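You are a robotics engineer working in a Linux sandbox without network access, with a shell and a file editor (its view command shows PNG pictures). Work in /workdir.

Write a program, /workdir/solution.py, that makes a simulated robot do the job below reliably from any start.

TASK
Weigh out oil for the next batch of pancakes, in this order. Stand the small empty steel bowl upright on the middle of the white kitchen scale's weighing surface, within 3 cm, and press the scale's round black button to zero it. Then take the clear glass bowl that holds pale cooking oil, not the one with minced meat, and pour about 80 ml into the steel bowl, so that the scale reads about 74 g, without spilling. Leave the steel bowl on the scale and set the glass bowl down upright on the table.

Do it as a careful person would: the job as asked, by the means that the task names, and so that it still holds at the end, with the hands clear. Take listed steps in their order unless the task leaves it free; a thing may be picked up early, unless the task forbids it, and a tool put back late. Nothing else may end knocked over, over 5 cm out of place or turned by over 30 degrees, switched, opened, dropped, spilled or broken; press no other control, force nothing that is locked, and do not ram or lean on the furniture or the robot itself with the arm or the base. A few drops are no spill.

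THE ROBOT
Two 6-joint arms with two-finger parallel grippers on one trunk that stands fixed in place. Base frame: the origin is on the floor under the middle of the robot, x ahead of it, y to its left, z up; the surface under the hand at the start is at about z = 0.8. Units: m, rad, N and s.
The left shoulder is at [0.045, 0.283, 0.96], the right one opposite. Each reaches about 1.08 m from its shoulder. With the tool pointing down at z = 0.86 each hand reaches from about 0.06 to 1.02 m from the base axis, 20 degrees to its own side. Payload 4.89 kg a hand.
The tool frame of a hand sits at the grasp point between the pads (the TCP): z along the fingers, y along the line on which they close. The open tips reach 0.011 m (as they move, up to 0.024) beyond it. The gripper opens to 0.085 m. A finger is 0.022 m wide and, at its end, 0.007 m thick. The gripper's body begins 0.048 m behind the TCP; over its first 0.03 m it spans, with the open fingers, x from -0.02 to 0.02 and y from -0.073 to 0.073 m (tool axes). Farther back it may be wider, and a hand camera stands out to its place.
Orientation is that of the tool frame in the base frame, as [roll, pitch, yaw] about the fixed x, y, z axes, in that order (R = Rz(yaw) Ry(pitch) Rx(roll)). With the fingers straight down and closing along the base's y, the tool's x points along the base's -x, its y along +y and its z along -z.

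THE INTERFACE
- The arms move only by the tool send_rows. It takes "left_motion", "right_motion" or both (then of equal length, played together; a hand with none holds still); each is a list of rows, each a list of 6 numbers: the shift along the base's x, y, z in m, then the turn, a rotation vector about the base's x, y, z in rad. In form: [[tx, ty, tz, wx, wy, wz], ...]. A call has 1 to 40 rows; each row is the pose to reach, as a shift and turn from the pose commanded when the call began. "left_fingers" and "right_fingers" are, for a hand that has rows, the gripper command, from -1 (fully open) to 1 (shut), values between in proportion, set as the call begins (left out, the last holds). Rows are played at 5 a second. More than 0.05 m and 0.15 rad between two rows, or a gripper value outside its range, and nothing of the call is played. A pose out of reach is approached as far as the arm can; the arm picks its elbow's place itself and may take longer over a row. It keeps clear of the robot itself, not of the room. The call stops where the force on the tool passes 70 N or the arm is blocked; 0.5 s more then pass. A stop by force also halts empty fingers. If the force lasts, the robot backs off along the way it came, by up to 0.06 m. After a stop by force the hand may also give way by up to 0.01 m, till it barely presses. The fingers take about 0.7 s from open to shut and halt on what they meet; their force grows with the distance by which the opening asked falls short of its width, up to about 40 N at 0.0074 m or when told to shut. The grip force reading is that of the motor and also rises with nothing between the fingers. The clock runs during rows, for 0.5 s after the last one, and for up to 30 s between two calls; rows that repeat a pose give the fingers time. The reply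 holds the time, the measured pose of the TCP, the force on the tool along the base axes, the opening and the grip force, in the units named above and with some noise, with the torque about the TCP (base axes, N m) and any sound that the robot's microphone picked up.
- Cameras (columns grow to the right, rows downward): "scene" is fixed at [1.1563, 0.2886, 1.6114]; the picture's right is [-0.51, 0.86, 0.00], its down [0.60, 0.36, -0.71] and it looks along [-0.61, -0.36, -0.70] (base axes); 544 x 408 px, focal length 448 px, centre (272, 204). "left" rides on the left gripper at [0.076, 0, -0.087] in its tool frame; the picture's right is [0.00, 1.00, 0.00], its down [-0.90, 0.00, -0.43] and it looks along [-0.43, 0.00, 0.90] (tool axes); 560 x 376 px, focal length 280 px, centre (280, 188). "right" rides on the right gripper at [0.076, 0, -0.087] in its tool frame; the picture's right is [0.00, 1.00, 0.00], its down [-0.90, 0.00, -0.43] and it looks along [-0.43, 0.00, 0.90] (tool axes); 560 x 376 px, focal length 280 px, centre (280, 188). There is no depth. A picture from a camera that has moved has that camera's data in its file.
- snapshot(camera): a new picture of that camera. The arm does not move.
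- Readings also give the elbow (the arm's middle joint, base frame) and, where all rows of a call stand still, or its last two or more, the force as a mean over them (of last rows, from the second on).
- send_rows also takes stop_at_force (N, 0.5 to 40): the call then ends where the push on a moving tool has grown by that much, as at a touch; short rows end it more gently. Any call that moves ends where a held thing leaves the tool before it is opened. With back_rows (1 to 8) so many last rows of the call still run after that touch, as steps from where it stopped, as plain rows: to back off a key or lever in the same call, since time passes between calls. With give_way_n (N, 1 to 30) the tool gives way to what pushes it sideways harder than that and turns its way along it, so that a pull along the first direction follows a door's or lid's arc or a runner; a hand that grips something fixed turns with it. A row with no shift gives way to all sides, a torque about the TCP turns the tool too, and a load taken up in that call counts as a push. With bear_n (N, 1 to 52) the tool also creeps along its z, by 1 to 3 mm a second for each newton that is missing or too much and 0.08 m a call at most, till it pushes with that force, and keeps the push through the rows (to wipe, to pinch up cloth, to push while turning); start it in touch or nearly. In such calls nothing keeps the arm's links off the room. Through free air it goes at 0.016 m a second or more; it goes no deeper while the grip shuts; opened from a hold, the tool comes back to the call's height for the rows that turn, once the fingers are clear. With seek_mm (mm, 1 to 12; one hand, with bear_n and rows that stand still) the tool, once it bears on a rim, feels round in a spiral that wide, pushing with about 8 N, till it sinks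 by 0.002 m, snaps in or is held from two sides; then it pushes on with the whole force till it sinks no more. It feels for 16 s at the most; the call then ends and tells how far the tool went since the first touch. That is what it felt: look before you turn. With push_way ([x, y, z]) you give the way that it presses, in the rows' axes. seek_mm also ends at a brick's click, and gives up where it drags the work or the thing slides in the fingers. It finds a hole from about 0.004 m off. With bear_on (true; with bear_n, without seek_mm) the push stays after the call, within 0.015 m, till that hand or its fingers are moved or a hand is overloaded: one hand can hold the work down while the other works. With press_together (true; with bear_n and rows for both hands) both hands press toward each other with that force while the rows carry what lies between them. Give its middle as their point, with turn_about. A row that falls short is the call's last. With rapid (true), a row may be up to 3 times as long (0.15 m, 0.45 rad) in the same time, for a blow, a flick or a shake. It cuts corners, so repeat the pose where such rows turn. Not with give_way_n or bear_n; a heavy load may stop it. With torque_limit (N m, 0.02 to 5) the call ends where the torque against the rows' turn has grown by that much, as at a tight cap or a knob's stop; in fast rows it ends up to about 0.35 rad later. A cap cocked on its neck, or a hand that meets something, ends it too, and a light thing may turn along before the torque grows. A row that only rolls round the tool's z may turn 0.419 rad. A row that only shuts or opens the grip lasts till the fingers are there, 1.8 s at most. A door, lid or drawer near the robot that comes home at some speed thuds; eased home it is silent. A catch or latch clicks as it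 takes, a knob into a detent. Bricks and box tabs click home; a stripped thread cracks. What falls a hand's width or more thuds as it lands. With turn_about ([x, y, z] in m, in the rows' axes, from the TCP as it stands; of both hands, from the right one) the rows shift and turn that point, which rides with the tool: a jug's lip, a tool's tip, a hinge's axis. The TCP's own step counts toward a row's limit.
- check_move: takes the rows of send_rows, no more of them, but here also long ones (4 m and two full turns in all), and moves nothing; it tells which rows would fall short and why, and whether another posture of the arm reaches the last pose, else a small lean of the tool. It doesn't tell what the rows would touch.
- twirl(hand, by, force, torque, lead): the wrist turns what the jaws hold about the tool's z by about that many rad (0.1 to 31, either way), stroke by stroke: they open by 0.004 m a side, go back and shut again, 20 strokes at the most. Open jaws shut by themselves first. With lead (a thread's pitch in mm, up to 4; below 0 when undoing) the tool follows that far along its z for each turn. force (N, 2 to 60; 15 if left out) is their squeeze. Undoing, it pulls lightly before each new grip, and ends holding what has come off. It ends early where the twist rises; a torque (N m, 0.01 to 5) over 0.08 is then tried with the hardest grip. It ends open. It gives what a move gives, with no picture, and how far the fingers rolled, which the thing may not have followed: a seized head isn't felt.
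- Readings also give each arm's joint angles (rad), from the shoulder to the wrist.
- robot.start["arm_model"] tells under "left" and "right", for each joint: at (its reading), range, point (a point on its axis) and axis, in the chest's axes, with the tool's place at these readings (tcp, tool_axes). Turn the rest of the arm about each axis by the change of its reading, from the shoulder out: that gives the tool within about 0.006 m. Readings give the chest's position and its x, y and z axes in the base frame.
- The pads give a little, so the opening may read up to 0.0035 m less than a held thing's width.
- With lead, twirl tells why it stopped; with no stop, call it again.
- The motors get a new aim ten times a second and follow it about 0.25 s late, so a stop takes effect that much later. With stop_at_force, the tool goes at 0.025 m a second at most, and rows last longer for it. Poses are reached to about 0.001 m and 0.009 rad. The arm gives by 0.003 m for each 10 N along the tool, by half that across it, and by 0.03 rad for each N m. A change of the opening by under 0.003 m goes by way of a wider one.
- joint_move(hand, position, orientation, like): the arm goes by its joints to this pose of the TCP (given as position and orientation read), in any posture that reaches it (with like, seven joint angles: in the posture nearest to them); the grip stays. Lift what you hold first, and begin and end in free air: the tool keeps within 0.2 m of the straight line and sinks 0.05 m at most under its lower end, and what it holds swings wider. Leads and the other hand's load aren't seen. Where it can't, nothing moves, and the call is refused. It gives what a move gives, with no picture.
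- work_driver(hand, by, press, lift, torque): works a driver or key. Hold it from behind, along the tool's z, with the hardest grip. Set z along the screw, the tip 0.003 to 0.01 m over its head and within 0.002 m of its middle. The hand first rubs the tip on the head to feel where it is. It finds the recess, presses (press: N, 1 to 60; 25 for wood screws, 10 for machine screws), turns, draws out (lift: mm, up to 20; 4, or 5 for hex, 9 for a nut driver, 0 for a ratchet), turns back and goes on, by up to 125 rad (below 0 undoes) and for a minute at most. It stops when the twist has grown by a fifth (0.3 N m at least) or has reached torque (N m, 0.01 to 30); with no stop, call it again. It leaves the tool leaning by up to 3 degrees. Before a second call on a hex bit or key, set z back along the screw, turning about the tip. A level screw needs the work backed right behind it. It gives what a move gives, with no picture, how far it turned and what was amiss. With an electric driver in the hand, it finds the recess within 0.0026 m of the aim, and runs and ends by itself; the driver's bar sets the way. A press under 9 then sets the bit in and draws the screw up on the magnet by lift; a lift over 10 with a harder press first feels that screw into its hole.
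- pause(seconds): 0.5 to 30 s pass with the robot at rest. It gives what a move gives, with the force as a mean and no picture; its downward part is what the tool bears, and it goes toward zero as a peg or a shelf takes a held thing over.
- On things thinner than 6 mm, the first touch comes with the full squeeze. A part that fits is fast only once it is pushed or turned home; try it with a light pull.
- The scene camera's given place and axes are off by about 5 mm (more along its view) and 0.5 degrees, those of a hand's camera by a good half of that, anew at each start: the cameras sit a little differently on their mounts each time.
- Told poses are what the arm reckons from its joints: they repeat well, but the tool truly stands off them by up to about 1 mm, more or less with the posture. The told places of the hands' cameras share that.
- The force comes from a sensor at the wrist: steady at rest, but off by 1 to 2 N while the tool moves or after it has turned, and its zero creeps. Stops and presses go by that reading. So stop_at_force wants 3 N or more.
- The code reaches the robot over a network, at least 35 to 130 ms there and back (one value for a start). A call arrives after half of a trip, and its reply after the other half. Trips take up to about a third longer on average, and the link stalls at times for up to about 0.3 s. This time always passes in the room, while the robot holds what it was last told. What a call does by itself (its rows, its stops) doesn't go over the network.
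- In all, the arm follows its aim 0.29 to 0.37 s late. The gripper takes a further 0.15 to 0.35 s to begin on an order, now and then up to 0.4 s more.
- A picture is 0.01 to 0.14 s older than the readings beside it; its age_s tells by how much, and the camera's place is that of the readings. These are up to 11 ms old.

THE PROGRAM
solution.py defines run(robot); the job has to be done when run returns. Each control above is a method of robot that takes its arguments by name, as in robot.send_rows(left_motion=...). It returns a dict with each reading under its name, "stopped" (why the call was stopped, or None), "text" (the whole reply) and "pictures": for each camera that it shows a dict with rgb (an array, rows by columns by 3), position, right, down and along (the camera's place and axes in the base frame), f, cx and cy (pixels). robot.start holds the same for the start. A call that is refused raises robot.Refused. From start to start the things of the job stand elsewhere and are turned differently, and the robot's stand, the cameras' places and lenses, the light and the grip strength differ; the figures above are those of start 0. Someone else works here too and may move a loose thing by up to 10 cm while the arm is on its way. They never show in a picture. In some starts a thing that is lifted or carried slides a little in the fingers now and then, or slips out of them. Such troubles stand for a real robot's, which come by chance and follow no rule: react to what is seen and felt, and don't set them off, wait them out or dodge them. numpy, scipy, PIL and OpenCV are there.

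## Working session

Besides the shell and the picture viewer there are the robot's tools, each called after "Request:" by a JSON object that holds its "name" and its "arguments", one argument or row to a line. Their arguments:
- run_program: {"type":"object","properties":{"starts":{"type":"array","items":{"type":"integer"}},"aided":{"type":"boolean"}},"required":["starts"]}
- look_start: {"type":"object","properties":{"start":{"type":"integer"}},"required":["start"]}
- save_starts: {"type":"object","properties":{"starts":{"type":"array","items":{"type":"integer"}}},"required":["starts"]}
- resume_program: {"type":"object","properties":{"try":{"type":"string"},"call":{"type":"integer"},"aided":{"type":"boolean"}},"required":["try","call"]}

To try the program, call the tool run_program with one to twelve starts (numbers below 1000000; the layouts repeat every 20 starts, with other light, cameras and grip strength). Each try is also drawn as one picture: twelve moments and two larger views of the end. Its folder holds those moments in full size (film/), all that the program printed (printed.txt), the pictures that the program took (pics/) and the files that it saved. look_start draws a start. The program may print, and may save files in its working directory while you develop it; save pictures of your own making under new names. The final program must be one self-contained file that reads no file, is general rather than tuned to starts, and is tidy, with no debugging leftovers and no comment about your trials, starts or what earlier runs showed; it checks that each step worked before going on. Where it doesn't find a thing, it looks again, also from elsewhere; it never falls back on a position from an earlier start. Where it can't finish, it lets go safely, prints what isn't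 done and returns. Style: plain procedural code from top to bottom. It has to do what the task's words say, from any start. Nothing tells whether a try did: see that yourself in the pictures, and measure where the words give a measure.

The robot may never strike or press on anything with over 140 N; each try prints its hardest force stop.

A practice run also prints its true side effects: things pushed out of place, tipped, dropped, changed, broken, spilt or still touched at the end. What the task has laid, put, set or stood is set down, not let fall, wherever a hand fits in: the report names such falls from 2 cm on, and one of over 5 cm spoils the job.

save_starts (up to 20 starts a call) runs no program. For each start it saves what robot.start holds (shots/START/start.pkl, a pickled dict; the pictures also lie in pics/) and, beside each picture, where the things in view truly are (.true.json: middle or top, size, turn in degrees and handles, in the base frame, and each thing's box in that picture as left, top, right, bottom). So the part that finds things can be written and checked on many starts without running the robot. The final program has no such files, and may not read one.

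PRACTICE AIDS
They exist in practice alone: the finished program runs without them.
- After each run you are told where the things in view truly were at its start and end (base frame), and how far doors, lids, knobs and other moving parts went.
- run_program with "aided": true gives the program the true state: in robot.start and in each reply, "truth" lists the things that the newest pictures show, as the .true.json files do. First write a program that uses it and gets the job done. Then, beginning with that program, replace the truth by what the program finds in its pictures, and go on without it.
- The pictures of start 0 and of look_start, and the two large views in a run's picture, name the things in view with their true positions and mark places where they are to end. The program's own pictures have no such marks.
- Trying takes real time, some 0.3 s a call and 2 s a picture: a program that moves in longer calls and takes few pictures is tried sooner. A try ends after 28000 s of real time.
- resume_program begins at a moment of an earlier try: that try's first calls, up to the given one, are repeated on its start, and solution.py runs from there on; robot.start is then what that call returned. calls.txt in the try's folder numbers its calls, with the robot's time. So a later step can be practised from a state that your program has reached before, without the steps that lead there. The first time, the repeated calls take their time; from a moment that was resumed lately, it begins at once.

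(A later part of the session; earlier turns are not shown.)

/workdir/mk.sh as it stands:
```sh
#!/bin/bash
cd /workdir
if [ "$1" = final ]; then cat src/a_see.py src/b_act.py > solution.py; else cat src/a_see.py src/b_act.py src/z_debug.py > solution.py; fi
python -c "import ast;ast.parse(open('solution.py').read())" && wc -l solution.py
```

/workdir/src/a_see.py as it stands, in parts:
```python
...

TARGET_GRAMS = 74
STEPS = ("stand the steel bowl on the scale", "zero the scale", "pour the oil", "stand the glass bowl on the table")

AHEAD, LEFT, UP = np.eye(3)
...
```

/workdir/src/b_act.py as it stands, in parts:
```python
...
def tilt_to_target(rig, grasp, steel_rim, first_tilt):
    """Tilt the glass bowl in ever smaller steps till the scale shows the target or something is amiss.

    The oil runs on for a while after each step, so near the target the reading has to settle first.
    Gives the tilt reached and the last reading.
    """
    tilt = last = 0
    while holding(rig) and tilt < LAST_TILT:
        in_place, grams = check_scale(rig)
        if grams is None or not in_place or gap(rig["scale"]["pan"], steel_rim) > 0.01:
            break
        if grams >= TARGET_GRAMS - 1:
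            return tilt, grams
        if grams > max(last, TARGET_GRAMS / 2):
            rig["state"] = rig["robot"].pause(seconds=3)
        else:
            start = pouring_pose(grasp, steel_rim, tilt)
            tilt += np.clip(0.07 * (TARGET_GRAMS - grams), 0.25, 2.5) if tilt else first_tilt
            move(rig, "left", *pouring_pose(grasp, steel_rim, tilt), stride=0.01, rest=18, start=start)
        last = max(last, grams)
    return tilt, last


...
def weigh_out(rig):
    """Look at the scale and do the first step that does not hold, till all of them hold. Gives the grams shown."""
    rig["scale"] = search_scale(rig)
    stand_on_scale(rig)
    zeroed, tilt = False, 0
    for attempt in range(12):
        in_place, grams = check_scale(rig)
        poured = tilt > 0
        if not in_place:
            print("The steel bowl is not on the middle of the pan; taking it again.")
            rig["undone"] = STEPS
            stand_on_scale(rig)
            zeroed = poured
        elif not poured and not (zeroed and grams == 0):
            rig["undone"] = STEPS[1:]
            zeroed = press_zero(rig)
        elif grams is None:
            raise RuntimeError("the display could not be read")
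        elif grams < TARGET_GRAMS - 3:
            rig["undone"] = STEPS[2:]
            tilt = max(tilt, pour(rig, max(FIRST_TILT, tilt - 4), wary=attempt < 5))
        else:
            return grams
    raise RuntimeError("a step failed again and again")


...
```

```bash
cd /workdir && sed -n 221,270p runs/012_start0/trace.txt | cut -c1-250
```

```text
      steel bowl 0.63 [0.556, -0.0, 0.878]
      grams 70
  mv pour>tilt_to_target left [0.558, 0.113, 1.017] True at [0.5586, 0.1125, 1.0179] [2.55, -0.002, -3.138] F [1.6, 1.6, 1.3] T [-0.37, 0.19, 0.05] w 0.0044  
PIC 49 check_scale>check_scale>look_at_scale right t 258.4  | ste [0.558, 0.002, 0.848] t0 y-84.0 | oil [0.561, 0.08, 0.955] t43 y-141.0 in-hand [ -2. -62.  34.]
      scale ([0.558, -0.001, 0.818], -0.007)
      steel bowl 0.63 [0.556, 0.0, 0.878]
      grams 72
PIC 50 check_scale>check_scale>look_at_scale right t 262.9  | ste [0.558, 0.002, 0.848] t0 y-84.0 | oil [0.561, 0.08, 0.955] t43 y-141.0 in-hand [ -2. -62.  34.]
      scale ([0.558, -0.001, 0.818], -0.007)
      steel bowl 0.63 [0.556, -0.0, 0.878]
      grams 72
  mv pour>tilt_to_target left [0.558, 0.112, 1.018] True at [0.5589, 0.1119, 1.0179] [2.543, 0.005, -3.138] F [1.5, 1.6, 1.1] T [-0.35, 0.19, 0.04] w 0.0044  
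PIC 51 check_scale>check_scale>look_at_scale right t 268.3  | ste [0.558, 0.002, 0.848] t0 y-84.0 | oil [0.562, 0.08, 0.955] t43 y-141.0 in-hand [ -3. -62.  34.]
      scale ([0.558, -0.001, 0.818], -0.007)
      steel bowl 0.63 [0.557, -0.0, 0.878]
      grams 79
  mv carry>carry left [0.558, 0.13, 1.003] True at [0.5578, 0.1308, 1.0034] [2.775, 0.0, 3.14] F [1.9, 1.6, 0.7] T [-0.2, 0.23, 0.04] w 0.0044  
  mv carry>carry left [0.558, 0.142, 0.979] True at [0.558, 0.1418, 0.9795] [3.046, 0.0, 3.14] F [1.4, 1.1, 0.4] T [0.01, 0.18, -0.01] w 0.0044  
  mv carry>carry left [0.558, 0.145, 0.954] True at [0.5585, 0.1454, 0.9538] [-2.983, -0.002, 3.14] F [1.4, 0.4, -0.6] T [0.2, 0.17, -0.05] w 0.0044  
  mv carry>carry left [0.708, 0.162, 0.954] True at [0.7075, 0.1613, 0.9531] [-2.981, -0.003, -2.358] F [0.4, -0.4, -2.3] T [0.2, 0.23, -0.01] w 0.0044  
  mv carry>carry left [0.708, 0.162, 0.885] True at [0.7086, 0.1621, 0.885] [-2.986, 0.005, -2.358] F [0.0, 0.0, -3.2] T [0.14, 0.16, -0.01] w 0.0044  
  mv pour>put_back>set_down left [0.708, 0.162, 0.83] False at [0.7083, 0.1621, 0.855] [-2.983, 0.0, -2.351] F [0.4, 0.2, -1.1] T [0.09, 0.12, 0.01] w 0.0044 stopped in row 13 (left hand): the force on the tool changed by as much as was asked; the co
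  mv set_down>withdraw>set_fingers left [0.708, 0.162, 0.855] True at [0.7082, 0.1621, 0.855] [-2.983, 0.0, -2.351] F [-0.1, -0.2, 0.0] T [0.02, -0.02, -0.01] w 0.04  
  mv put_back>set_down>withdraw left [0.703, 0.168, 0.904] True at [0.7024, 0.1675, 0.9041] [-2.983, 0.0, -2.351] F [-0.3, -0.5, -0.8] T [0.06, -0.06, 0.01] w 0.04  
  mv put_back>set_down>withdraw left [0.708, 0.162, 1.043] True at [0.7084, 0.1614, 1.0432] [-2.983, 0.0, -2.351] F [-0.5, -0.4, 0.1] T [0.06, -0.07, 0.01] w 0.04  
  mv pour>hover_over left [0.708, 0.162, 1.04] True at [0.7078, 0.1621, 1.0401] [-2.983, 0.0, -2.359] F [0.0, -0.7, -0.7] T [0.08, -0.01, 0.01] w 0.04  
PIC 52 pour>hover_over left t 293.6  | ste [0.558, 0.002, 0.848] t0 y-84.0 | oil [0.757, 0.117, 0.831] t0 y-87.0
      oil bowl 1.34 [0.756, 0.115, 0.861]
PIC 53 check_scale>check_scale>look_at_scale right t 293.6  | ste [0.558, 0.002, 0.848] t0 y-84.0 | oil [0.757, 0.117, 0.831] t0 y-87.0
      scale ([0.558, -0.001, 0.818], -0.007)
      steel bowl 0.65 [0.556, 0.0, 0.878]
      grams 79
Done: the scale reads 79 g.
  mv aim_at_scale>aim right [0.495, -0.176, 1.111] True at [0.495, -0.1759, 1.1115] [2.576, 0.089, -3.035] F [-0.3, 0.8, -0.4] T [-0.04, -0.08, -0.05] w 0.0848  
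```

```bash
cd /workdir && grep -n -B14 -A22 'has left the hand' runs/012_start19/trace.txt | cut -c1-330
```

```text
103-PIC 21 pour>pick_up>search_bowl left t 106.8  | ste [0.509, 0.0, 0.848] t0 y169.0 | oil [0.705, 0.126, 0.831] t0 y91.0
104-      oil bowl 0.99 [0.709, 0.126, 0.861]
105-  mv pour>pick_up>hover_over left [0.661, 0.173, 1.04] True at [0.6615, 0.1731, 1.0398] [-2.984, 0.002, -2.356] F [-1.3, -2.1, 2.1] T [0.28, -0.17, 0.02] w 0.04  
106-PIC 22 pour>pick_up>hover_over left t 110.4  | ste [0.509, 0.0, 0.848] t0 y169.0 | oil [0.705, 0.126, 0.831] t0 y91.0
107-      oil bowl 1.32 [0.707, 0.125, 0.861]
108-  mv pick_up>pinch>pinch left [0.654, 0.178, 0.904] True at [0.6536, 0.1782, 0.9037] [-2.984, 0.002, -2.356] F [-1.0, -2.6, 1.6] T [0.36, -0.12, 0.02] w 0.04  
109-PIC 23 pick_up>pinch>pinch left t 113.6  | ste [0.509, 0.0, 0.848] t0 y169.0 | oil [0.705, 0.126, 0.831] t0 y91.0
110-      oil bowl 1.34 [0.702, 0.125, 0.861]
111-  mv pick_up>pinch>pinch left [0.659, 0.172, 0.855] True at [0.6591, 0.172, 0.8555] [-2.978, 0.003, -2.356] F [-0.2, 0.3, 0.0] T [-0.06, -0.04, -0.01] w 0.04  
112-PIC 24 pick_up>pinch>pinch left t 117.7  | ste [0.509, 0.0, 0.848] t0 y169.0 | oil [0.705, 0.126, 0.831] t0 y91.0
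113-      oil bowl 0.89 [0.706, 0.127, 0.861]
114-  mv pinch>pinch>set_fingers left [0.659, 0.172, 0.856] True at [0.659, 0.1721, 0.8553] [-2.983, 0.003, -2.356] F [-0.2, 0.8, 0.5] T [0.08, 0.12, -0.01] w 0.0041  
115-  mv pick_up>pinch>pinch left [0.659, 0.172, 0.867] True at [0.659, 0.172, 0.867] [-2.978, -0.005, -2.356] F [-0.7, -0.2, -3.9] T [0.18, 0.07, 0.01] w 0.0041  
116-  mv carry>carry left [0.659, 0.172, 0.955] False at [0.6591, 0.1721, 0.952] [-2.981, 0.005, -2.356] F [-0.4, 0.6, 0.2] T [-0.08, -0.05, -0.01] w 0.0 stopped in row 7 (left hand): the held thing left the tool; the commanded pose is now the measured one 
117:The oil bowl has left the hand; looking for it.
118-  mv put_back>set_down>withdraw left [0.653, 0.178, 1.001] True at [0.6533, 0.1773, 1.0015] [-2.981, 0.005, -2.356] F [-0.2, 0.5, -0.5] T [-0.09, -0.04, -0.03] w 0.0  
119-  mv put_back>set_down>withdraw left [0.659, 0.172, 1.043] True at [0.659, 0.1718, 1.043] [-2.981, 0.005, -2.356] F [0.0, 0.0, -0.4] T [-0.01, -0.01, -0.02] w 0.0  
120-  mv pour>hover_over left [0.659, 0.172, 1.04] True at [0.6598, 0.1729, 1.0401] [-2.981, 0.005, -2.356] F [-0.5, 0.3, 0.2] T [-0.04, -0.08, -0.01] w 0.04  
121-PIC 25 pour>hover_over left t 129.2  | ste [0.509, 0.0, 0.848] t0 y169.0 | oil [0.707, 0.132, 0.831] t0 y97.0
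122-      oil bowl 1.26 [0.71, 0.131, 0.861]
123-PIC 26 check_scale>check_scale>look_at_scale right t 129.2  | ste [0.509, 0.0, 0.848] t0 y169.0 | oil [0.707, 0.132, 0.831] t0 y97.0
124-      scale ([0.506, 0.003, 0.818], 0.007)
125-      steel bowl 0.6 [0.507, 0.001, 0.878]
126-      grams 0
127-  mv pick_up>search_bowl>aim left [0.701, 0.191, 1.198] True at [0.7009, 0.1912, 1.1986] [-3.058, 0.065, 3.126] F [1.2, 2.2, -2.3] T [-0.3, 0.14, -0.03] w 0.0853  
128-PIC 27 pour>pick_up>search_bowl left t 133.5  | ste [0.509, 0.0, 0.848] t0 y169.0 | oil [0.707, 0.132, 0.831] t0 y97.0
129-      oil bowl 0.9 [0.711, 0.131, 0.861]
130-  mv pour>pick_up>hover_over left [0.663, 0.178, 1.04] True at [0.6632, 0.178, 1.0404] [-2.981, -0.007, -2.36] F [-0.3, 0.1, -0.2] T [-0.01, -0.05, 0.0] w 0.0403  
131-PIC 28 pour>pick_up>hover_over left t 137.2  | ste [0.509, 0.0, 0.848] t0 y169.0 | oil [0.707, 0.132, 0.831] t0 y97.0
132-      oil bowl 1.29 [0.71, 0.131, 0.861]
133-  mv pick_up>pinch>pinch left [0.657, 0.184, 0.904] True at [0.6571, 0.184, 0.904] [-2.977, 0.002, -2.351] F [-0.1, 0.1, 0.8] T [-0.01, -0.01, 0.0] w 0.0403  
134-PIC 29 pick_up>pinch>pinch left t 140.2  | ste [0.509, 0.0, 0.848] t0 y169.0 | oil [0.707, 0.132, 0.831] t0 y97.0
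135-      oil bowl 1.33 [0.704, 0.132, 0.861]
136-  mv pick_up>pinch>pinch left [0.662, 0.178, 0.855] True at [0.663, 0.1786, 0.855] [-2.985, 0.0, -2.358] F [-0.1, 0.0, -0.4] T [-0.02, -0.02, -0.01] w 0.0403  
137-PIC 30 pick_up>pinch>pinch left t 144.4  | ste [0.509, 0.0, 0.848] t0 y169.0 | oil [0.707, 0.132, 0.831] t0 y97.0
138-      oil bowl 0.85 [0.708, 0.133, 0.861]
139-  mv pinch>pinch>set_fingers left [0.663, 0.179, 0.855] True at [0.663, 0.1787, 0.8549] [-2.99, 0.0, -2.358] F [-0.3, 1.0, -0.3] T [0.06, 0.1, 0.0] w 0.0029  
```

View /workdir/runs/012_start19/film.png

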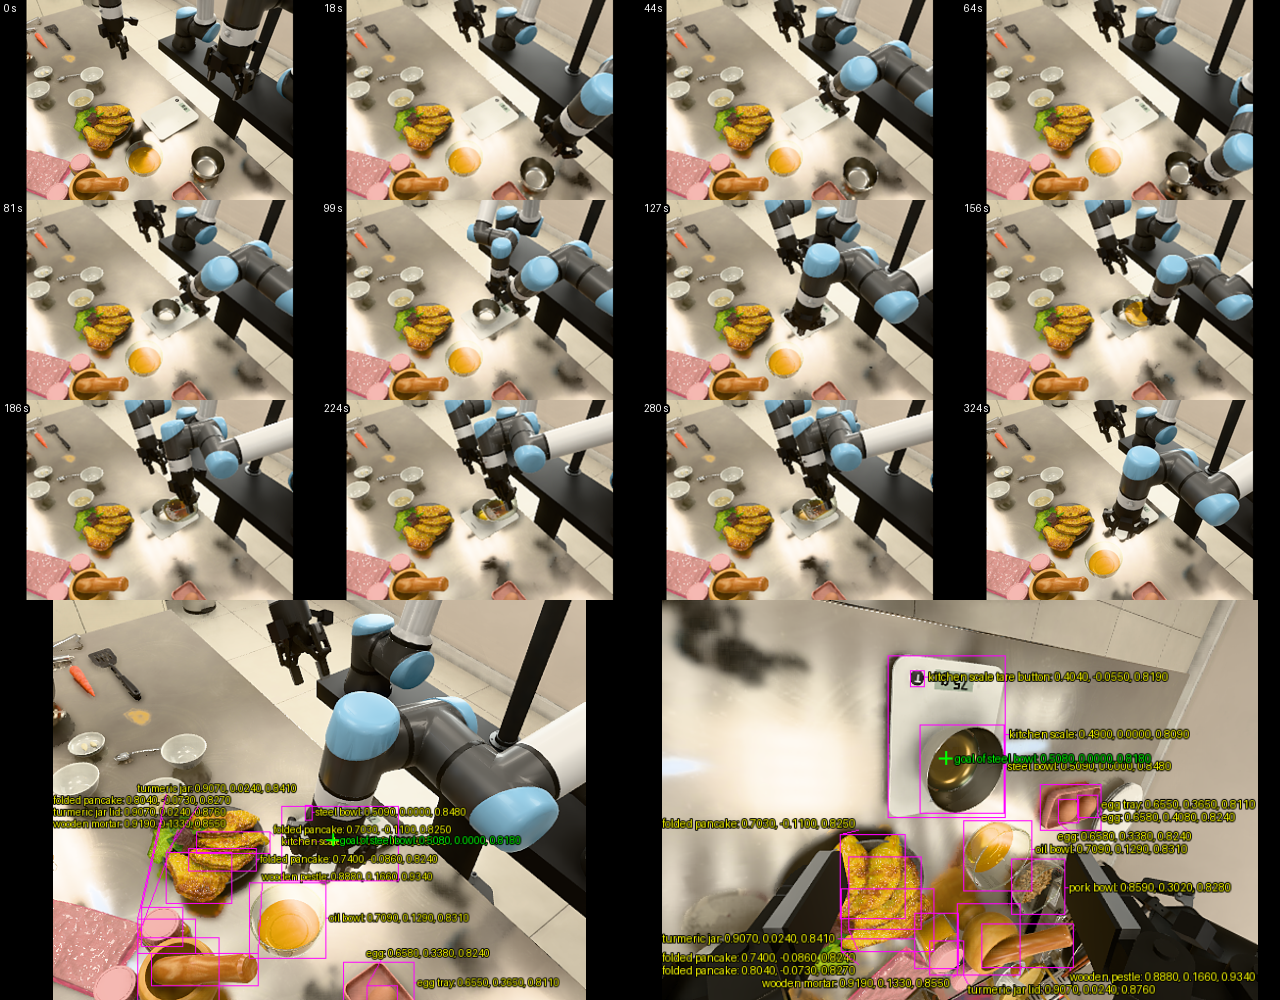

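```bash
cd /workdir && python - <<'EOF'
p='src/b_act.py'
s=open(p).read()
assert s.count('TARGET_GRAMS - 1')==2
s=s.replace('TARGET_GRAMS - 1','ENOUGH_GRAMS')
s=s.replace('elif grams < TARGET_GRAMS - 3:','elif grams < ENOUGH_GRAMS - 2:')
open(p,'w').write(s)
p='src/a_see.py'
s=open(p).read()
s=s.replace('''TARGET_GRAMS = 74
''','''TARGET_GRAMS = 74
ENOUGH_GRAMS = TARGET_GRAMS - 2  # the smallest step of tilt adds a few grams
''')
open(p,'w').write(s)
EOF
./mk.sh final && python -c "import solution" && python -m pyflakes solution.py 2>/dev/null; grep -n -i -E 'debug|trial|truth|pickle|open\(|start [0-9]' solution.py; sed -n 1,56p solution.py; sed -n '/^def tilt_to_target/,$p' solution.py
```

```text
697 solution.py
"""Weigh out oil: steel bowl onto the scale, zero the scale, pour 74 g, set the glass bowl down.

The left hand carries both bowls, pinching their rims. The right hand presses the button and
its camera reads the display. Lengths are in metres and places are in the base frame.
"""
import warnings

import cv2
import numpy as np
from scipy.spatial.transform import Rotation

TARGET_GRAMS = 74
ENOUGH_GRAMS = TARGET_GRAMS - 2  # the smallest step of tilt adds a few grams
STEPS = ("stand the steel bowl on the scale", "zero the scale", "pour the oil", "stand the glass bowl on the table")

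AHEAD, LEFT, UP = np.eye(3)
FINGERS_DOWN = np.diag([-1.0, 1.0, -1.0])
CAMERA_AT = np.array([0.076, 0.0, -0.087])
CAMERA_AXES = Rotation.from_euler("zy", [np.pi / 2, -0.446]).as_matrix()
FINGER_OUTLINE = np.array([[0.008, 0.0075, 0.0], [0.008, 0.0075, 0.011], [0.008, 0.0, 0.011],
                           [-0.0115, 0.0, 0.011], [-0.0115, 0.0, -0.02]])

TABLE_Z = 0.8
PAN_Z = TABLE_Z + 0.018
PANEL_TO_PAN = 0.104
DISPLAY_HALF = (0.0115, 0.0295)
BUTTON_ASIDE, BUTTON_RADIUS, BUTTON_HEIGHT = -0.055, 0.0088, 0.003

# lean: the slope of the wall. bearings: the sides from which to pinch the rim, the best first.
STEEL = dict(name="steel bowl", radius=0.059, height=0.060, lean=0.22, bearings=(90, 130, 60))
GLASS = dict(name="oil bowl", radius=0.067, height=0.061, lean=0.16, bearings=(135, 165, 105))
# The radius of the oil's surface and its depth under the rim, from full to poured from.
POOLS = ((0.058, 0.035), (0.054, 0.043))

# The likeness above which a bowl counts as found beyond doubt.
CLEAR_FIND = 0.25

# Where the left camera looks over the table: its place, and the point that it looks at.
OVERVIEWS = (((0.45, 0.22, 1.43), (0.47, 0.22, 0.83)), ((0.62, 0.20, 1.28), (0.74, 0.16, 0.83)),
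             ((0.55, 0.36, 1.28), (0.70, 0.18, 0.83)), ((0.42, 0.42, 1.30), (0.48, 0.44, 0.83)),
             ((0.50, 0.06, 1.32), (0.60, 0.04, 0.83)))
# Where a hand's camera watches the scale from, as offsets from the middle of the pan.
RIGHT_WATCHES = ((-0.10, -0.15, 0.26), (-0.17, -0.13, 0.25), (-0.06, -0.19, 0.30))
RIGHT_CLEAR, LEFT_WATCH = (-0.14, -0.23, 0.36), (-0.06, 0.17, 0.31)

WIDE_OPEN, ROUND_RIM, SHUT = 0.085, 0.04, 0.0  # openings of the fingers
TIPS_BEYOND_TCP = 0.0233  # with the fingers shut
PINCH_DEPTH = 0.006  # of the TCP under a rim
HOVER = 0.185  # the height over a rim from which the hand's camera sees the whole bowl
CENTRED = 0.015  # how far from the pan's middle the steel bowl may stand
FIRST_TILT, LAST_TILT = 24, 55  # degrees: before the oil reaches the lip, and when the bowl is about empty

# The display's characters, a millimetre to a cell.
FONT = """
....++++.........+++........++++.......+++++...........++.....++++++++......++++.....++++++++++.....++++........++++................
..+######+.....+###+......+######+....#######+........###+...+########+...+######+..+#########+...+######+....+######+..............
def tilt_to_target(rig, grasp, steel_rim, first_tilt):
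    """Tilt the glass bowl in ever smaller steps till the scale shows the target or something is amiss.

    The oil runs on for a while after each step, so near the target the reading has to settle first.
    Gives the tilt reached and the last reading.
    """
    tilt = last = 0
    while holding(rig) and tilt < LAST_TILT:
        in_place, grams = check_scale(rig)
        if grams is None or not in_place or gap(rig["scale"]["pan"], steel_rim) > 0.01:
            break
        if grams >= ENOUGH_GRAMS:
            return tilt, grams
        if grams > max(last, TARGET_GRAMS / 2):
            rig["state"] = rig["robot"].pause(seconds=3)
        else:
            start = pouring_pose(grasp, steel_rim, tilt)
            tilt += np.clip(0.07 * (TARGET_GRAMS - grams), 0.25, 2.5) if tilt else first_tilt
            move(rig, "left", *pouring_pose(grasp, steel_rim, tilt), stride=0.01, rest=18, start=start)
        last = max(last, grams)
    return tilt, last


def pour(rig, first_tilt, wary):
    """Take the glass bowl, pour from it and stand it where it was. Gives the tilt reached.

    If wary, a bowl that has slid in the fingers on the way is put back unpoured, to be gripped anew.
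    """
    grasp = pick_up(rig, GLASS)
    steel_rim = rig["scale"]["pan"] + STEEL["height"] * UP
    tilt = 0
    arrived = carry(rig, [(grasp["place"] + 0.1 * UP, grasp["axes"]), pouring_pose(grasp, steel_rim, 0)], 0.015)
    if arrived and wary and has_slid(rig, grasp):
        print("The oil bowl has slid in the fingers; putting it back for a new grip.")
    elif arrived:
        tilt, grams = tilt_to_target(rig, grasp, steel_rim, first_tilt)
        carry(rig, [pouring_pose(grasp, steel_rim, back) for back in (30, 15, 0) if back < tilt], 0.015)
        if grams >= ENOUGH_GRAMS:
            rig["undone"] = STEPS[3:]
    if not holding(rig):
        print("The oil bowl has left the hand; looking for it.")
    put_back(rig)
    if hover_over(rig, GLASS, grasp["rim"], grasp["bearing"]) is None:
        search_bowl(rig, GLASS, 1)
    if tilt >= LAST_TILT:
        raise RuntimeError("too little oil reached the steel bowl")
    return tilt


def weigh_out(rig):
    """Look at the scale and do the first step that does not hold, till all of them hold. Gives the grams shown."""
    rig["scale"] = search_scale(rig)
    stand_on_scale(rig)
    zeroed, tilt = False, 0
    for attempt in range(12):
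        in_place, grams = check_scale(rig)
        poured = tilt > 0
        if not in_place:
            print("The steel bowl is not on the middle of the pan; taking it again.")
            rig["undone"] = STEPS
            stand_on_scale(rig)
            zeroed = poured
        elif not poured and not (zeroed and grams == 0):
            rig["undone"] = STEPS[1:]
            zeroed = press_zero(rig)
        elif grams is None:
            raise RuntimeError("the display could not be read")
        elif grams < ENOUGH_GRAMS - 2:
            rig["undone"] = STEPS[2:]
            tilt = max(tilt, pour(rig, max(FIRST_TILT, tilt - 4), wary=attempt < 5))
        else:
            return grams
    raise RuntimeError("a step failed again and again")


def run(robot):
    start = robot.start
    shifts = {hand: camera_shift(start["pictures"][hand], start[hand + "_gripper_width"])
              for hand in ("left", "right")}
    rig = dict(robot=robot, state=start, camera_shift=shifts, scale=None, grasp=None,
               watches=RIGHT_WATCHES, undone=STEPS)
    try:
        grams = weigh_out(rig)
        if grams > 1.1 * TARGET_GRAMS:
            print(f"Not done as asked: the scale reads {grams} g, not about {TARGET_GRAMS} g.")
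        else:
            print(f"Done: the scale reads {grams} g.")
    except (RuntimeError, robot.Refused) as reason:
        put_back(rig)
        print(f"Stopped because {reason}. Not done: {'; '.join(rig['undone'])}.")
    if rig["scale"]:
        aim_at_scale(rig, "right", RIGHT_CLEAR)
```

Request:
{"name": "run_program", "arguments": {
  "starts": [100,101,102,103,104,105,106,107,108,109]
}}

```text
start 100: the program ran to its end; ended at 209 s after 109 calls; force stops 0; side effects: none; picture: runs/013_start100/film.png
truly, at the start (base frame, m): steel bowl middle [0.495, 0.3, 0.83], turned -83.0 degrees; kitchen scale pan top [0.558, 0.0, 0.818], turned -90.0 degrees; kitchen scale tare button middle [0.454, -0.055, 0.819], slid to -0.0 (shut 0.0, open 0.002); oil bowl middle [0.751, 0.115, 0.831], turned -93.0 degrees; front steel table top [0.843, -0.3, 0.8], turned -90.0 degrees; folded pancake middle [0.745, -0.168, 0.827]; folded pancake middle [0.753, -0.11, 0.825]; mint leaf middle [0.793, -0.174, 0.834], turned 167.0 degrees; kitchen scale middle [0.54, 0.0, 0.809], turned -90.0 degrees; mint leaf middle [0.805, -0.208, 0.829], turned -14.0 degrees; herb leaf middle [0.809, -0.212, 0.828], turned -83.0 degrees; speckled plate middle [0.787, -0.13, 0.813], turned -90.0 degrees; folded pancake middle [0.79, -0.086, 0.824]; perilla leaf middle [0.832, -0.186, 0.828], turned -17.0 degrees; herb leaf middle [0.831, -0.214, 0.829], turned -49.0 degrees; perilla leaf middle [0.83, -0.155, 0.824], turned 37.0 degrees
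truly, at the end (base frame, m): steel bowl middle [0.556, 0.001, 0.848], turned -80.0 degrees; kitchen scale pan top [0.558, 0.0, 0.818], turned -90.0 degrees; kitchen scale tare button middle [0.454, -0.055, 0.819], slid to -0.0 (shut 0.0, open 0.002); oil bowl middle [0.753, 0.117, 0.831], turned -89.0 degrees; front steel table top [0.843, -0.3, 0.8], turned -90.0 degrees; wooden pestle middle [0.938, 0.166, 0.934], turned -126.0 degrees; egg middle [0.708, 0.338, 0.824], turned -103.0 degrees; egg tray middle [0.705, 0.365, 0.811], turned -90.0 degrees; wooden mortar middle [0.969, 0.133, 0.855], turned -90.0 degrees; kitchen scale middle [0.54, 0.0, 0.809], turned -90.0 degrees; egg middle [0.708, 0.408, 0.824], turned -103.0 degrees; turmeric jar lid middle [0.957, 0.024, 0.876], turned -76.0 degrees; pork bowl middle [0.909, 0.302, 0.828], turned -90.0 degrees; folded pancake middle [0.79, -0.086, 0.824]; folded pancake middle [0.854, -0.073, 0.827]; folded pancake middle [0.753, -0.11, 0.825]
truly, parts that move: kitchen scale tare button slides from 0 (shut) to 2 (open) mm: -0 at the start, -0 to 1.5 on the way, -0 at the end
The steel bowl is not in the hand; looking again.
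Done: the scale reads 74 g.

start 101: the program ran to its end; ended at 212 s after 100 calls; force stops 0; side effects: none; picture: runs/013_start101/film.png
truly, at the start (base frame, m): steel bowl middle [0.449, 0.396, 0.83], turned -54.0 degrees; kitchen scale pan top [0.558, 0.0, 0.818], turned -90.0 degrees; kitchen scale tare button middle [0.454, -0.055, 0.819], slid to -0.0 (shut 0.0, open 0.002); oil bowl middle [0.741, 0.185, 0.831], turned -171.0 degrees; front steel table top [0.844, -0.3, 0.8], turned -90.0 degrees; kitchen scale middle [0.54, 0.0, 0.809], turned -90.0 degrees; egg middle [0.708, 0.338, 0.824], turned -103.0 degrees; egg middle [0.708, 0.408, 0.824], turned -103.0 degrees; egg tray middle [0.705, 0.365, 0.811], turned -90.0 degrees; folded pancake middle [0.753, -0.11, 0.825]; folded pancake middle [0.745, -0.168, 0.827]
truly, at the end (base frame, m): steel bowl middle [0.56, 0.006, 0.848], turned -52.0 degrees; kitchen scale pan top [0.558, 0.0, 0.818], turned -90.0 degrees; kitchen scale tare button middle [0.454, -0.055, 0.819], slid to -0.0 (shut 0.0, open 0.002); oil bowl middle [0.743, 0.184, 0.831], turned -167.0 degrees; front steel table top [0.844, -0.3, 0.8], turned -90.0 degrees; egg middle [0.708, 0.338, 0.824], turned -103.0 degrees; egg tray middle [0.705, 0.365, 0.811], turned -90.0 degrees; wooden pestle middle [0.938, 0.166, 0.934], turned -126.0 degrees; egg middle [0.708, 0.408, 0.824], turned -103.0 degrees; pork bowl middle [0.909, 0.302, 0.828], turned -90.0 degrees; wooden mortar middle [0.969, 0.133, 0.855], turned -90.0 degrees; kitchen scale middle [0.54, 0.0, 0.809], turned -90.0 degrees; turmeric jar lid middle [0.957, 0.024, 0.876], turned -76.0 degrees; folded pancake middle [0.745, -0.168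, 0.827]; folded pancake middle [0.753, -0.11, 0.825]; folded pancake middle [0.79, -0.085, 0.824]
truly, parts that move: kitchen scale tare button slides from 0 (shut) to 2 (open) mm: -0 at the start, -0 to 1.5 on the way, -0 at the end
Done: the scale reads 77 g.

start 102: the program ran to its end; ended at 222 s after 107 calls; force stops 0; side effects: none; picture: runs/013_start102/film.png
truly, at the start (base frame, m): steel bowl middle [0.436, 0.323, 0.83], turned -93.0 degrees; kitchen scale pan top [0.508, 0.05, 0.818], turned -90.0 degrees; kitchen scale tare button middle [0.404, -0.005, 0.819], slid to -0.0 (shut 0.0, open 0.002); oil bowl middle [0.789, 0.129, 0.831], turned -90.0 degrees; front steel table top [0.794, -0.25, 0.8], turned -90.0 degrees; folded pancake middle [0.695, -0.118, 0.827]; folded pancake middle [0.703, -0.06, 0.825]; mint leaf middle [0.743, -0.124, 0.834], turned 167.0 degrees; kitchen scale middle [0.49, 0.05, 0.809], turned -90.0 degrees; folded pancake middle [0.74, -0.035, 0.824]; egg middle [0.658, 0.388, 0.824], turned -103.0 degrees; mint leaf middle [0.755, -0.158, 0.829], turned -14.0 degrees; speckled plate middle [0.737, -0.08, 0.813], turned -90.0 degrees; herb leaf middle [0.759, -0.162, 0.828], turned -83.0 degrees; perilla leaf middle [0.782, -0.136, 0.828], turned -17.0 degrees; perilla leaf middle [0.78, -0.105, 0.824], turned 37.0 degrees
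truly, at the end (base frame, m): steel bowl middle [0.508, 0.05, 0.848], turned -94.0 degrees; kitchen scale pan top [0.508, 0.05, 0.818], turned -90.0 degrees; kitchen scale tare button middle [0.404, -0.005, 0.819], slid to -0.0 (shut 0.0, open 0.002); oil bowl middle [0.792, 0.13, 0.831], turned -89.0 degrees; front steel table top [0.794, -0.25, 0.8], turned -90.0 degrees; wooden pestle middle [0.888, 0.216, 0.934], turned -126.0 degrees; turmeric jar lid middle [0.907, 0.074, 0.876], turned -76.0 degrees; wooden mortar middle [0.919, 0.183, 0.855], turned -90.0 degrees; turmeric jar middle [0.907, 0.074, 0.841], turned -76.0 degrees; folded pancake middle [0.804, -0.023, 0.827]; folded pancake middle [0.74, -0.035, 0.824]; pork bowl middle [0.859, 0.352, 0.828], turned -90.0 degrees; salt jar lid middle [1.009, 0.135, 0.876], turned -48.0 degrees; egg middle [0.658, 0.388, 0.824], turned -103.0 degrees; folded pancake middle [0.703, -0.06, 0.825]; salt jar middle [1.009, 0.135, 0.841], turned -48.0 degrees
truly, parts that move: kitchen scale tare button slides from 0 (shut) to 2 (open) mm: -0 at the start, -0 to 1.5 on the way, -0 at the end
Done: the scale reads 75 g.

start 103: the program ran to its end; ended at 196 s after 99 calls; force stops 0; side effects: none; picture: runs/013_start103/film.png
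truly, at the start (base frame, m): steel bowl middle [0.41, 0.29, 0.83], turned -174.0 degrees; kitchen scale pan top [0.508, 0.05, 0.818], turned -90.0 degrees; kitchen scale tare button middle [0.404, -0.005, 0.819], slid to -0.0 (shut 0.0, open 0.002); oil bowl middle [0.789, 0.129, 0.831], turned -90.0 degrees; front steel table top [0.794, -0.25, 0.8], turned -90.0 degrees; kitchen scale middle [0.49, 0.05, 0.809], turned -90.0 degrees; folded pancake middle [0.695, -0.118, 0.827]; folded pancake middle [0.703, -0.06, 0.825]; egg middle [0.658, 0.388, 0.824], turned -103.0 degrees; mint leaf middle [0.743, -0.124, 0.834], turned 167.0 degrees; egg middle [0.658, 0.458, 0.824], turned -103.0 degrees; folded pancake middle [0.74, -0.035, 0.824]; egg tray middle [0.655, 0.415, 0.811], turned -90.0 degrees; speckled plate middle [0.737, -0.08, 0.813], turned -90.0 degrees; mint leaf middle [0.755, -0.158, 0.829], turned -14.0 degrees
truly, at the end (base frame, m): steel bowl middle [0.509, 0.05, 0.848], turned -174.0 degrees; kitchen scale pan top [0.508, 0.05, 0.818], turned -90.0 degrees; kitchen scale tare button middle [0.404, -0.005, 0.819], slid to -0.0 (shut 0.0, open 0.002); oil bowl middle [0.793, 0.129, 0.831], turned -87.0 degrees; wooden pestle middle [0.888, 0.216, 0.934], turned -126.0 degrees; turmeric jar lid middle [0.907, 0.074, 0.876], turned -76.0 degrees; wooden mortar middle [0.919, 0.183, 0.855], turned -90.0 degrees; turmeric jar middle [0.907, 0.074, 0.841], turned -76.0 degrees; folded pancake middle [0.804, -0.023, 0.827]; folded pancake middle [0.74, -0.035, 0.824]; pork bowl middle [0.859, 0.352, 0.828], turned -90.0 degrees; salt jar lid middle [1.009, 0.135, 0.876], turned -48.0 degrees; egg middle [0.658, 0.388, 0.824], turned -103.0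 degrees; folded pancake middle [0.703, -0.06, 0.825]; salt jar middle [1.009, 0.135, 0.841], turned -48.0 degrees; speckled plate middle [0.737, -0.08, 0.813], turned -90.0 degrees
truly, parts that move: kitchen scale tare button slides from 0 (shut) to 2 (open) mm: -0 at the start, -0 to 1.6 on the way, -0 at the end
The steel bowl is not in the hand; looking again.
Done: the scale reads 73 g.

start 104: the program ran to its end; ended at 196 s after 99 calls; force stops 0; side effects: none; picture: runs/013_start104/film.png
truly, at the start (base frame, m): steel bowl middle [0.497, 0.223, 0.83], turned 30.0 degrees; kitchen scale pan top [0.558, 0.0, 0.818], turned -90.0 degrees; kitchen scale tare button middle [0.454, -0.055, 0.819], slid to -0.0 (shut 0.0, open 0.002); oil bowl middle [0.748, 0.105, 0.831], turned -166.0 degrees; front steel table top [0.843, -0.3, 0.8], turned -90.0 degrees; folded pancake middle [0.745, -0.168, 0.827]; mint leaf middle [0.793, -0.174, 0.834], turned 167.0 degrees; mint leaf middle [0.805, -0.208, 0.829], turned -14.0 degrees; folded pancake middle [0.753, -0.11, 0.825]; rice bowl middle [0.715, -0.43, 0.827], turned -90.0 degrees; herb leaf middle [0.809, -0.212, 0.828], turned -83.0 degrees; sauce bowl middle [0.827, -0.3, 0.83], turned -90.0 degrees; herb leaf middle [0.831, -0.214, 0.829], turned -49.0 degrees; perilla leaf middle [0.832, -0.186, 0.828], turned -17.0 degrees; speckled plate middle [0.787, -0.13, 0.813], turned -90.0 degrees; egg middle [0.708, 0.338, 0.824], turned -103.0 degrees
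truly, at the end (base frame, m): steel bowl middle [0.559, 0.0, 0.848], turned 27.0 degrees; kitchen scale pan top [0.558, 0.0, 0.818], turned -90.0 degrees; kitchen scale tare button middle [0.454, -0.055, 0.819], slid to -0.0 (shut 0.0, open 0.002); oil bowl middle [0.755, 0.106, 0.831], turned -161.0 degrees; front steel table top [0.843, -0.3, 0.8], turned -90.0 degrees; wooden pestle middle [0.938, 0.166, 0.934], turned -126.0 degrees; egg middle [0.708, 0.338, 0.824], turned -103.0 degrees; egg tray middle [0.705, 0.365, 0.811], turned -90.0 degrees; wooden mortar middle [0.969, 0.133, 0.855], turned -90.0 degrees; kitchen scale middle [0.54, 0.0, 0.809], turned -90.0 degrees; turmeric jar lid middle [0.957, 0.024, 0.876], turned -76.0 degrees; folded pancake middle [0.79, -0.086, 0.824]; pork bowl middle [0.909, 0.302, 0.828], turned -90.0 degrees; egg middle [0.708, 0.408, 0.824], turned -103.0 degrees; folded pancake middle [0.854, -0.073, 0.827]; folded pancake middle [0.753, -0.11, 0.825]
truly, parts that move: kitchen scale tare button slides from 0 (shut) to 2 (open) mm: -0 at the start, -0 to 1.5 on the way, -0 at the end
Done: the scale reads 74 g.

start 105: the program ran to its end; ended at 223 s after 107 calls; force stops 0; side effects: none; picture: runs/013_start105/film.png
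truly, at the start (base frame, m): steel bowl middle [0.353, 0.463, 0.83], turned 32.0 degrees; kitchen scale pan top [0.458, 0.0, 0.818], turned -90.0 degrees; oil bowl middle [0.739, 0.079, 0.831], turned -90.0 degrees; front steel table top [0.743, -0.3, 0.8], turned -90.0 degrees; folded pancake middle [0.653, -0.11, 0.825]; egg middle [0.608, 0.408, 0.824], turned -103.0 degrees; folded pancake middle [0.645, -0.168, 0.827]; folded pancake middle [0.69, -0.086, 0.824]; egg middle [0.608, 0.338, 0.824], turned -103.0 degrees; mint leaf middle [0.693, -0.174, 0.834], turned 167.0 degrees; kitchen scale middle [0.44, 0.0, 0.809], turned -90.0 degrees; speckled plate middle [0.687, -0.13, 0.813], turned -90.0 degrees; egg tray middle [0.605, 0.365, 0.811], turned -90.0 degrees; side plate middle [0.665, 0.575, 0.822], turned -88.0 degrees; perilla leaf middle [0.73, -0.155, 0.824], turned 37.0 degrees; folded pancake middle [0.754, -0.073, 0.827]
truly, at the end (base frame, m): steel bowl middle [0.459, 0.002, 0.848], turned 32.0 degrees; kitchen scale pan top [0.458, 0.0, 0.818], turned -90.0 degrees; kitchen scale tare button middle [0.354, -0.055, 0.819], slid to -0.0 (shut 0.0, open 0.002); oil bowl middle [0.743, 0.08, 0.831], turned -84.0 degrees; wooden pestle middle [0.838, 0.166, 0.934], turned -126.0 degrees; turmeric jar lid middle [0.857, 0.024, 0.876], turned -76.0 degrees; wooden mortar middle [0.869, 0.133, 0.855], turned -90.0 degrees; turmeric jar middle [0.857, 0.024, 0.841], turned -76.0 degrees; folded pancake middle [0.754, -0.073, 0.827]; folded pancake middle [0.69, -0.086, 0.824]; pork bowl middle [0.809, 0.302, 0.828], turned -90.0 degrees; salt jar lid middle [0.959, 0.085, 0.876], turned -48.0 degrees; egg middle [0.608, 0.338, 0.824], turned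 -103.0 degrees; folded pancake middle [0.653, -0.11, 0.825]; salt jar middle [0.959, 0.085, 0.841], turned -48.0 degrees; speckled plate middle [0.687, -0.13, 0.813], turned -90.0 degrees
truly, parts that move: kitchen scale tare button slides from 0 (shut) to 2 (open) mm: -0 at the start, -0 to 1.6 on the way, -0 at the end
Done: the scale reads 73 g.

start 106: the program ran to its end; ended at 215 s after 105 calls; force stops 0; side effects: none; picture: runs/013_start106/film.png
truly, at the start (base frame, m): steel bowl middle [0.499, 0.313, 0.83], turned 81.0 degrees; kitchen scale pan top [0.508, -0.05, 0.818], turned -90.0 degrees; kitchen scale tare button middle [0.404, -0.105, 0.819], slid to -0.0 (shut 0.0, open 0.002); oil bowl middle [0.789, 0.029, 0.831], turned -90.0 degrees; front steel table top [0.794, -0.35, 0.8], turned -90.0 degrees; kitchen scale middle [0.49, -0.05, 0.809], turned -90.0 degrees; folded pancake middle [0.703, -0.16, 0.825]; folded pancake middle [0.695, -0.218, 0.827]; folded pancake middle [0.74, -0.135, 0.824]; mint leaf middle [0.743, -0.224, 0.834], turned 167.0 degrees; speckled plate middle [0.737, -0.18, 0.813], turned -90.0 degrees; egg middle [0.658, 0.288, 0.824], turned -103.0 degrees; mint leaf middle [0.755, -0.258, 0.829], turned -14.0 degrees; egg middle [0.658, 0.358, 0.824], turned -103.0 degrees; herb leaf middle [0.759, -0.262, 0.828], turned -83.0 degrees; perilla leaf middle [0.78, -0.205, 0.824], turned 37.0 degrees
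truly, at the end (base frame, m): steel bowl middle [0.508, -0.047, 0.848], turned 78.0 degrees; kitchen scale pan top [0.508, -0.05, 0.818], turned -90.0 degrees; kitchen scale tare button middle [0.404, -0.105, 0.819], slid to -0.0 (shut 0.0, open 0.002); oil bowl middle [0.792, 0.03, 0.831], turned -85.0 degrees; front steel table top [0.794, -0.35, 0.8], turned -90.0 degrees; wooden pestle middle [0.888, 0.116, 0.934], turned -126.0 degrees; turmeric jar lid middle [0.907, -0.026, 0.876], turned -76.0 degrees; wooden mortar middle [0.919, 0.083, 0.855], turned -90.0 degrees; turmeric jar middle [0.907, -0.026, 0.841], turned -76.0 degrees; folded pancake middle [0.804, -0.123, 0.827]; folded pancake middle [0.74, -0.135, 0.824]; pork bowl middle [0.859, 0.252, 0.828], turned -90.0 degrees; salt jar lid middle [1.009, 0.035, 0.876], turned -48.0 degrees; egg middle [0.658, 0.288, 0.824], turned -103.0 degrees; folded pancake middle [0.703, -0.16, 0.825]; salt jar middle [1.009, 0.035, 0.841], turned -48.0 degrees
truly, parts that move: kitchen scale tare button slides from 0 (shut) to 2 (open) mm: -0 at the start, -0 to 1.6 on the way, -0 at the end
Done: the scale reads 74 g.

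start 107: the program ran to its end; ended at 238 s after 118 calls; force stops 0; side effects: spilled 27 ml or g; something was spilt; picture: runs/013_start107/film.png
truly, at the start (base frame, m): steel bowl middle [0.647, 0.178, 0.83], turned 80.0 degrees; kitchen scale pan top [0.558, 0.0, 0.818], turned -90.0 degrees; kitchen scale tare button middle [0.454, -0.055, 0.819], slid to -0.0 (shut 0.0, open 0.002); oil bowl middle [0.839, 0.079, 0.831], turned -90.0 degrees; front steel table top [0.844, -0.3, 0.8], turned -90.0 degrees; egg middle [0.708, 0.338, 0.824], turned -103.0 degrees; egg middle [0.708, 0.408, 0.824], turned -103.0 degrees; egg tray middle [0.705, 0.365, 0.811], turned -90.0 degrees; kitchen scale middle [0.54, 0.0, 0.809], turned -90.0 degrees; folded pancake middle [0.745, -0.168, 0.827]; folded pancake middle [0.753, -0.11, 0.825]; wooden pestle middle [0.938, 0.166, 0.934], turned -126.0 degrees; mint leaf middle [0.793, -0.174, 0.834], turned 167.0 degrees; folded pancake middle [0.79, -0.085, 0.824]; mint leaf middle [0.805, -0.208, 0.829], turned -14.0 degrees; speckled plate middle [0.787, -0.13, 0.813], turned -90.0 degrees
truly, at the end (base frame, m): steel bowl middle [0.558, 0.002, 0.848], turned 78.0 degrees; kitchen scale pan top [0.558, 0.0, 0.818], turned -90.0 degrees; kitchen scale tare button middle [0.454, -0.055, 0.819], slid to -0.0 (shut 0.0, open 0.002); oil bowl middle [0.785, 0.154, 0.831], turned -59.0 degrees; front steel table top [0.844, -0.3, 0.8], turned -90.0 degrees; wooden pestle middle [0.938, 0.166, 0.934], turned -126.0 degrees; egg middle [0.708, 0.338, 0.824], turned -103.0 degrees; egg tray middle [0.705, 0.365, 0.811], turned -90.0 degrees; pork bowl middle [0.909, 0.302, 0.828], turned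 -90.0 degrees; egg middle [0.708, 0.408, 0.824], turned -103.0 degrees; wooden mortar middle [0.969, 0.133, 0.855], turned -90.0 degrees; turmeric jar lid middle [0.957, 0.024, 0.876], turned -76.0 degrees; kitchen scale middle [0.54, 0.0, 0.809], turned -90.0 degrees; turmeric jar middle [0.957, 0.024, 0.841], turned -76.0 degrees; folded pancake middle [0.79, -0.085, 0.824]; folded pancake middle [0.854, -0.073, 0.827]
truly, parts that move: kitchen scale tare button slides from 0 (shut) to 2 (open) mm: -0 at the start, -0 to 1.5 on the way, -0 at the end
The oil bowl has left the hand; looking for it.
Done: the scale reads 72 g.

start 108: the program ran to its end; ended at 204 s after 96 calls; force stops 0; side effects: none; picture: runs/013_start108/film.png
truly, at the start (base frame, m): steel bowl middle [0.365, 0.515, 0.83], turned -70.0 degrees; kitchen scale pan top [0.458, 0.05, 0.818], turned -90.0 degrees; oil bowl middle [0.739, 0.129, 0.831], turned -90.0 degrees; front steel table top [0.744, -0.25, 0.8], turned -90.0 degrees; folded pancake middle [0.645, -0.118, 0.827]; folded pancake middle [0.653, -0.06, 0.825]; mint leaf middle [0.693, -0.124, 0.834], turned 167.0 degrees; folded pancake middle [0.69, -0.035, 0.824]; mint leaf middle [0.705, -0.158, 0.829], turned -14.0 degrees; herb leaf middle [0.709, -0.162, 0.828], turned -83.0 degrees; speckled plate middle [0.687, -0.08, 0.813], turned -90.0 degrees; perilla leaf middle [0.732, -0.136, 0.828], turned -17.0 degrees; perilla leaf middle [0.73, -0.105, 0.824], turned 37.0 degrees; herb leaf middle [0.732, -0.163, 0.829], turned -49.0 degrees; herb leaf middle [0.75, -0.121, 0.826], turned -28.0 degrees; kitchen scale middle [0.44, 0.05, 0.809], turned -90.0 degrees
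truly, at the end (base frame, m): steel bowl middle [0.459, 0.049, 0.848], turned -70.0 degrees; kitchen scale pan top [0.458, 0.05, 0.818], turned -90.0 degrees; kitchen scale tare button middle [0.354, -0.005, 0.819], slid to -0.0 (shut 0.0, open 0.002); oil bowl middle [0.744, 0.128, 0.831], turned -84.0 degrees; front steel table top [0.744, -0.25, 0.8], turned -90.0 degrees; wooden pestle middle [0.838, 0.216, 0.934], turned -126.0 degrees; turmeric jar lid middle [0.857, 0.074, 0.876], turned -76.0 degrees; wooden mortar middle [0.869, 0.183, 0.855], turned -90.0 degrees; turmeric jar middle [0.857, 0.074, 0.841], turned -76.0 degrees; folded pancake middle [0.754, -0.023, 0.827]; folded pancake middle [0.69, -0.035, 0.824]; pork bowl middle [0.809, 0.352, 0.828], turned -90.0 degrees; salt jar lid middle [0.959, 0.135, 0.876], turned -48.0 degrees; egg middle [0.608, 0.388, 0.824], turned -103.0 degrees; folded pancake middle [0.653, -0.06, 0.825]; salt jar middle [0.959, 0.135, 0.841], turned -48.0 degrees
truly, parts that move: kitchen scale tare button slides from 0 (shut) to 2 (open) mm: -0 at the start, -0 to 1.6 on the way, -0 at the end
Done: the scale reads 76 g.

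start 109: the program ran to its end; ended at 190 s after 95 calls; force stops 0; side effects: none; picture: runs/013_start109/film.png
truly, at the start (base frame, m): steel bowl middle [0.45, 0.365, 0.83], turned 136.0 degrees; kitchen scale pan top [0.508, 0.0, 0.818], turned -90.0 degrees; kitchen scale tare button middle [0.404, -0.055, 0.819], slid to -0.0 (shut 0.0, open 0.002); oil bowl middle [0.687, 0.105, 0.831], turned -91.0 degrees; front steel table top [0.794, -0.3, 0.8], turned -90.0 degrees; egg middle [0.658, 0.338, 0.824], turned -103.0 degrees; kitchen scale middle [0.49, 0.0, 0.809], turned -90.0 degrees; egg middle [0.658, 0.408, 0.824], turned -103.0 degrees; egg tray middle [0.655, 0.365, 0.811], turned -90.0 degrees; folded pancake middle [0.695, -0.168, 0.827]; folded pancake middle [0.703, -0.11, 0.825]
truly, at the end (base frame, m): steel bowl middle [0.509, -0.002, 0.848], turned 133.0 degrees; kitchen scale pan top [0.508, 0.0, 0.818], turned -90.0 degrees; kitchen scale tare button middle [0.404, -0.055, 0.819], slid to -0.0 (shut 0.0, open 0.002); oil bowl middle [0.691, 0.106, 0.831], turned -85.0 degrees; wooden pestle middle [0.888, 0.166, 0.934], turned -126.0 degrees; egg middle [0.658, 0.338, 0.824], turned -103.0 degrees; kitchen scale middle [0.49, 0.0, 0.809], turned -90.0 degrees; egg tray middle [0.655, 0.365, 0.811], turned -90.0 degrees; wooden mortar middle [0.919, 0.133, 0.855], turned -90.0 degrees; turmeric jar lid middle [0.907, 0.024, 0.876], turned -76.0 degrees; folded pancake middle [0.74, -0.085, 0.824]; egg middle [0.658, 0.408, 0.824], turned -103.0 degrees; folded pancake middle [0.703, -0.11, 0.825]; pork bowl middle [0.859, 0.302, 0.828], turned -90.0 degrees; folded pancake middle [0.804, -0.073, 0.827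]; turmeric jar middle [0.907, 0.024, 0.841], turned -76.0 degrees
truly, parts that move: kitchen scale tare button slides from 0 (shut) to 2 (open) mm: -0 at the start, -0 to 1.5 on the way, -0 at the end
Done: the scale reads 73 g.
```

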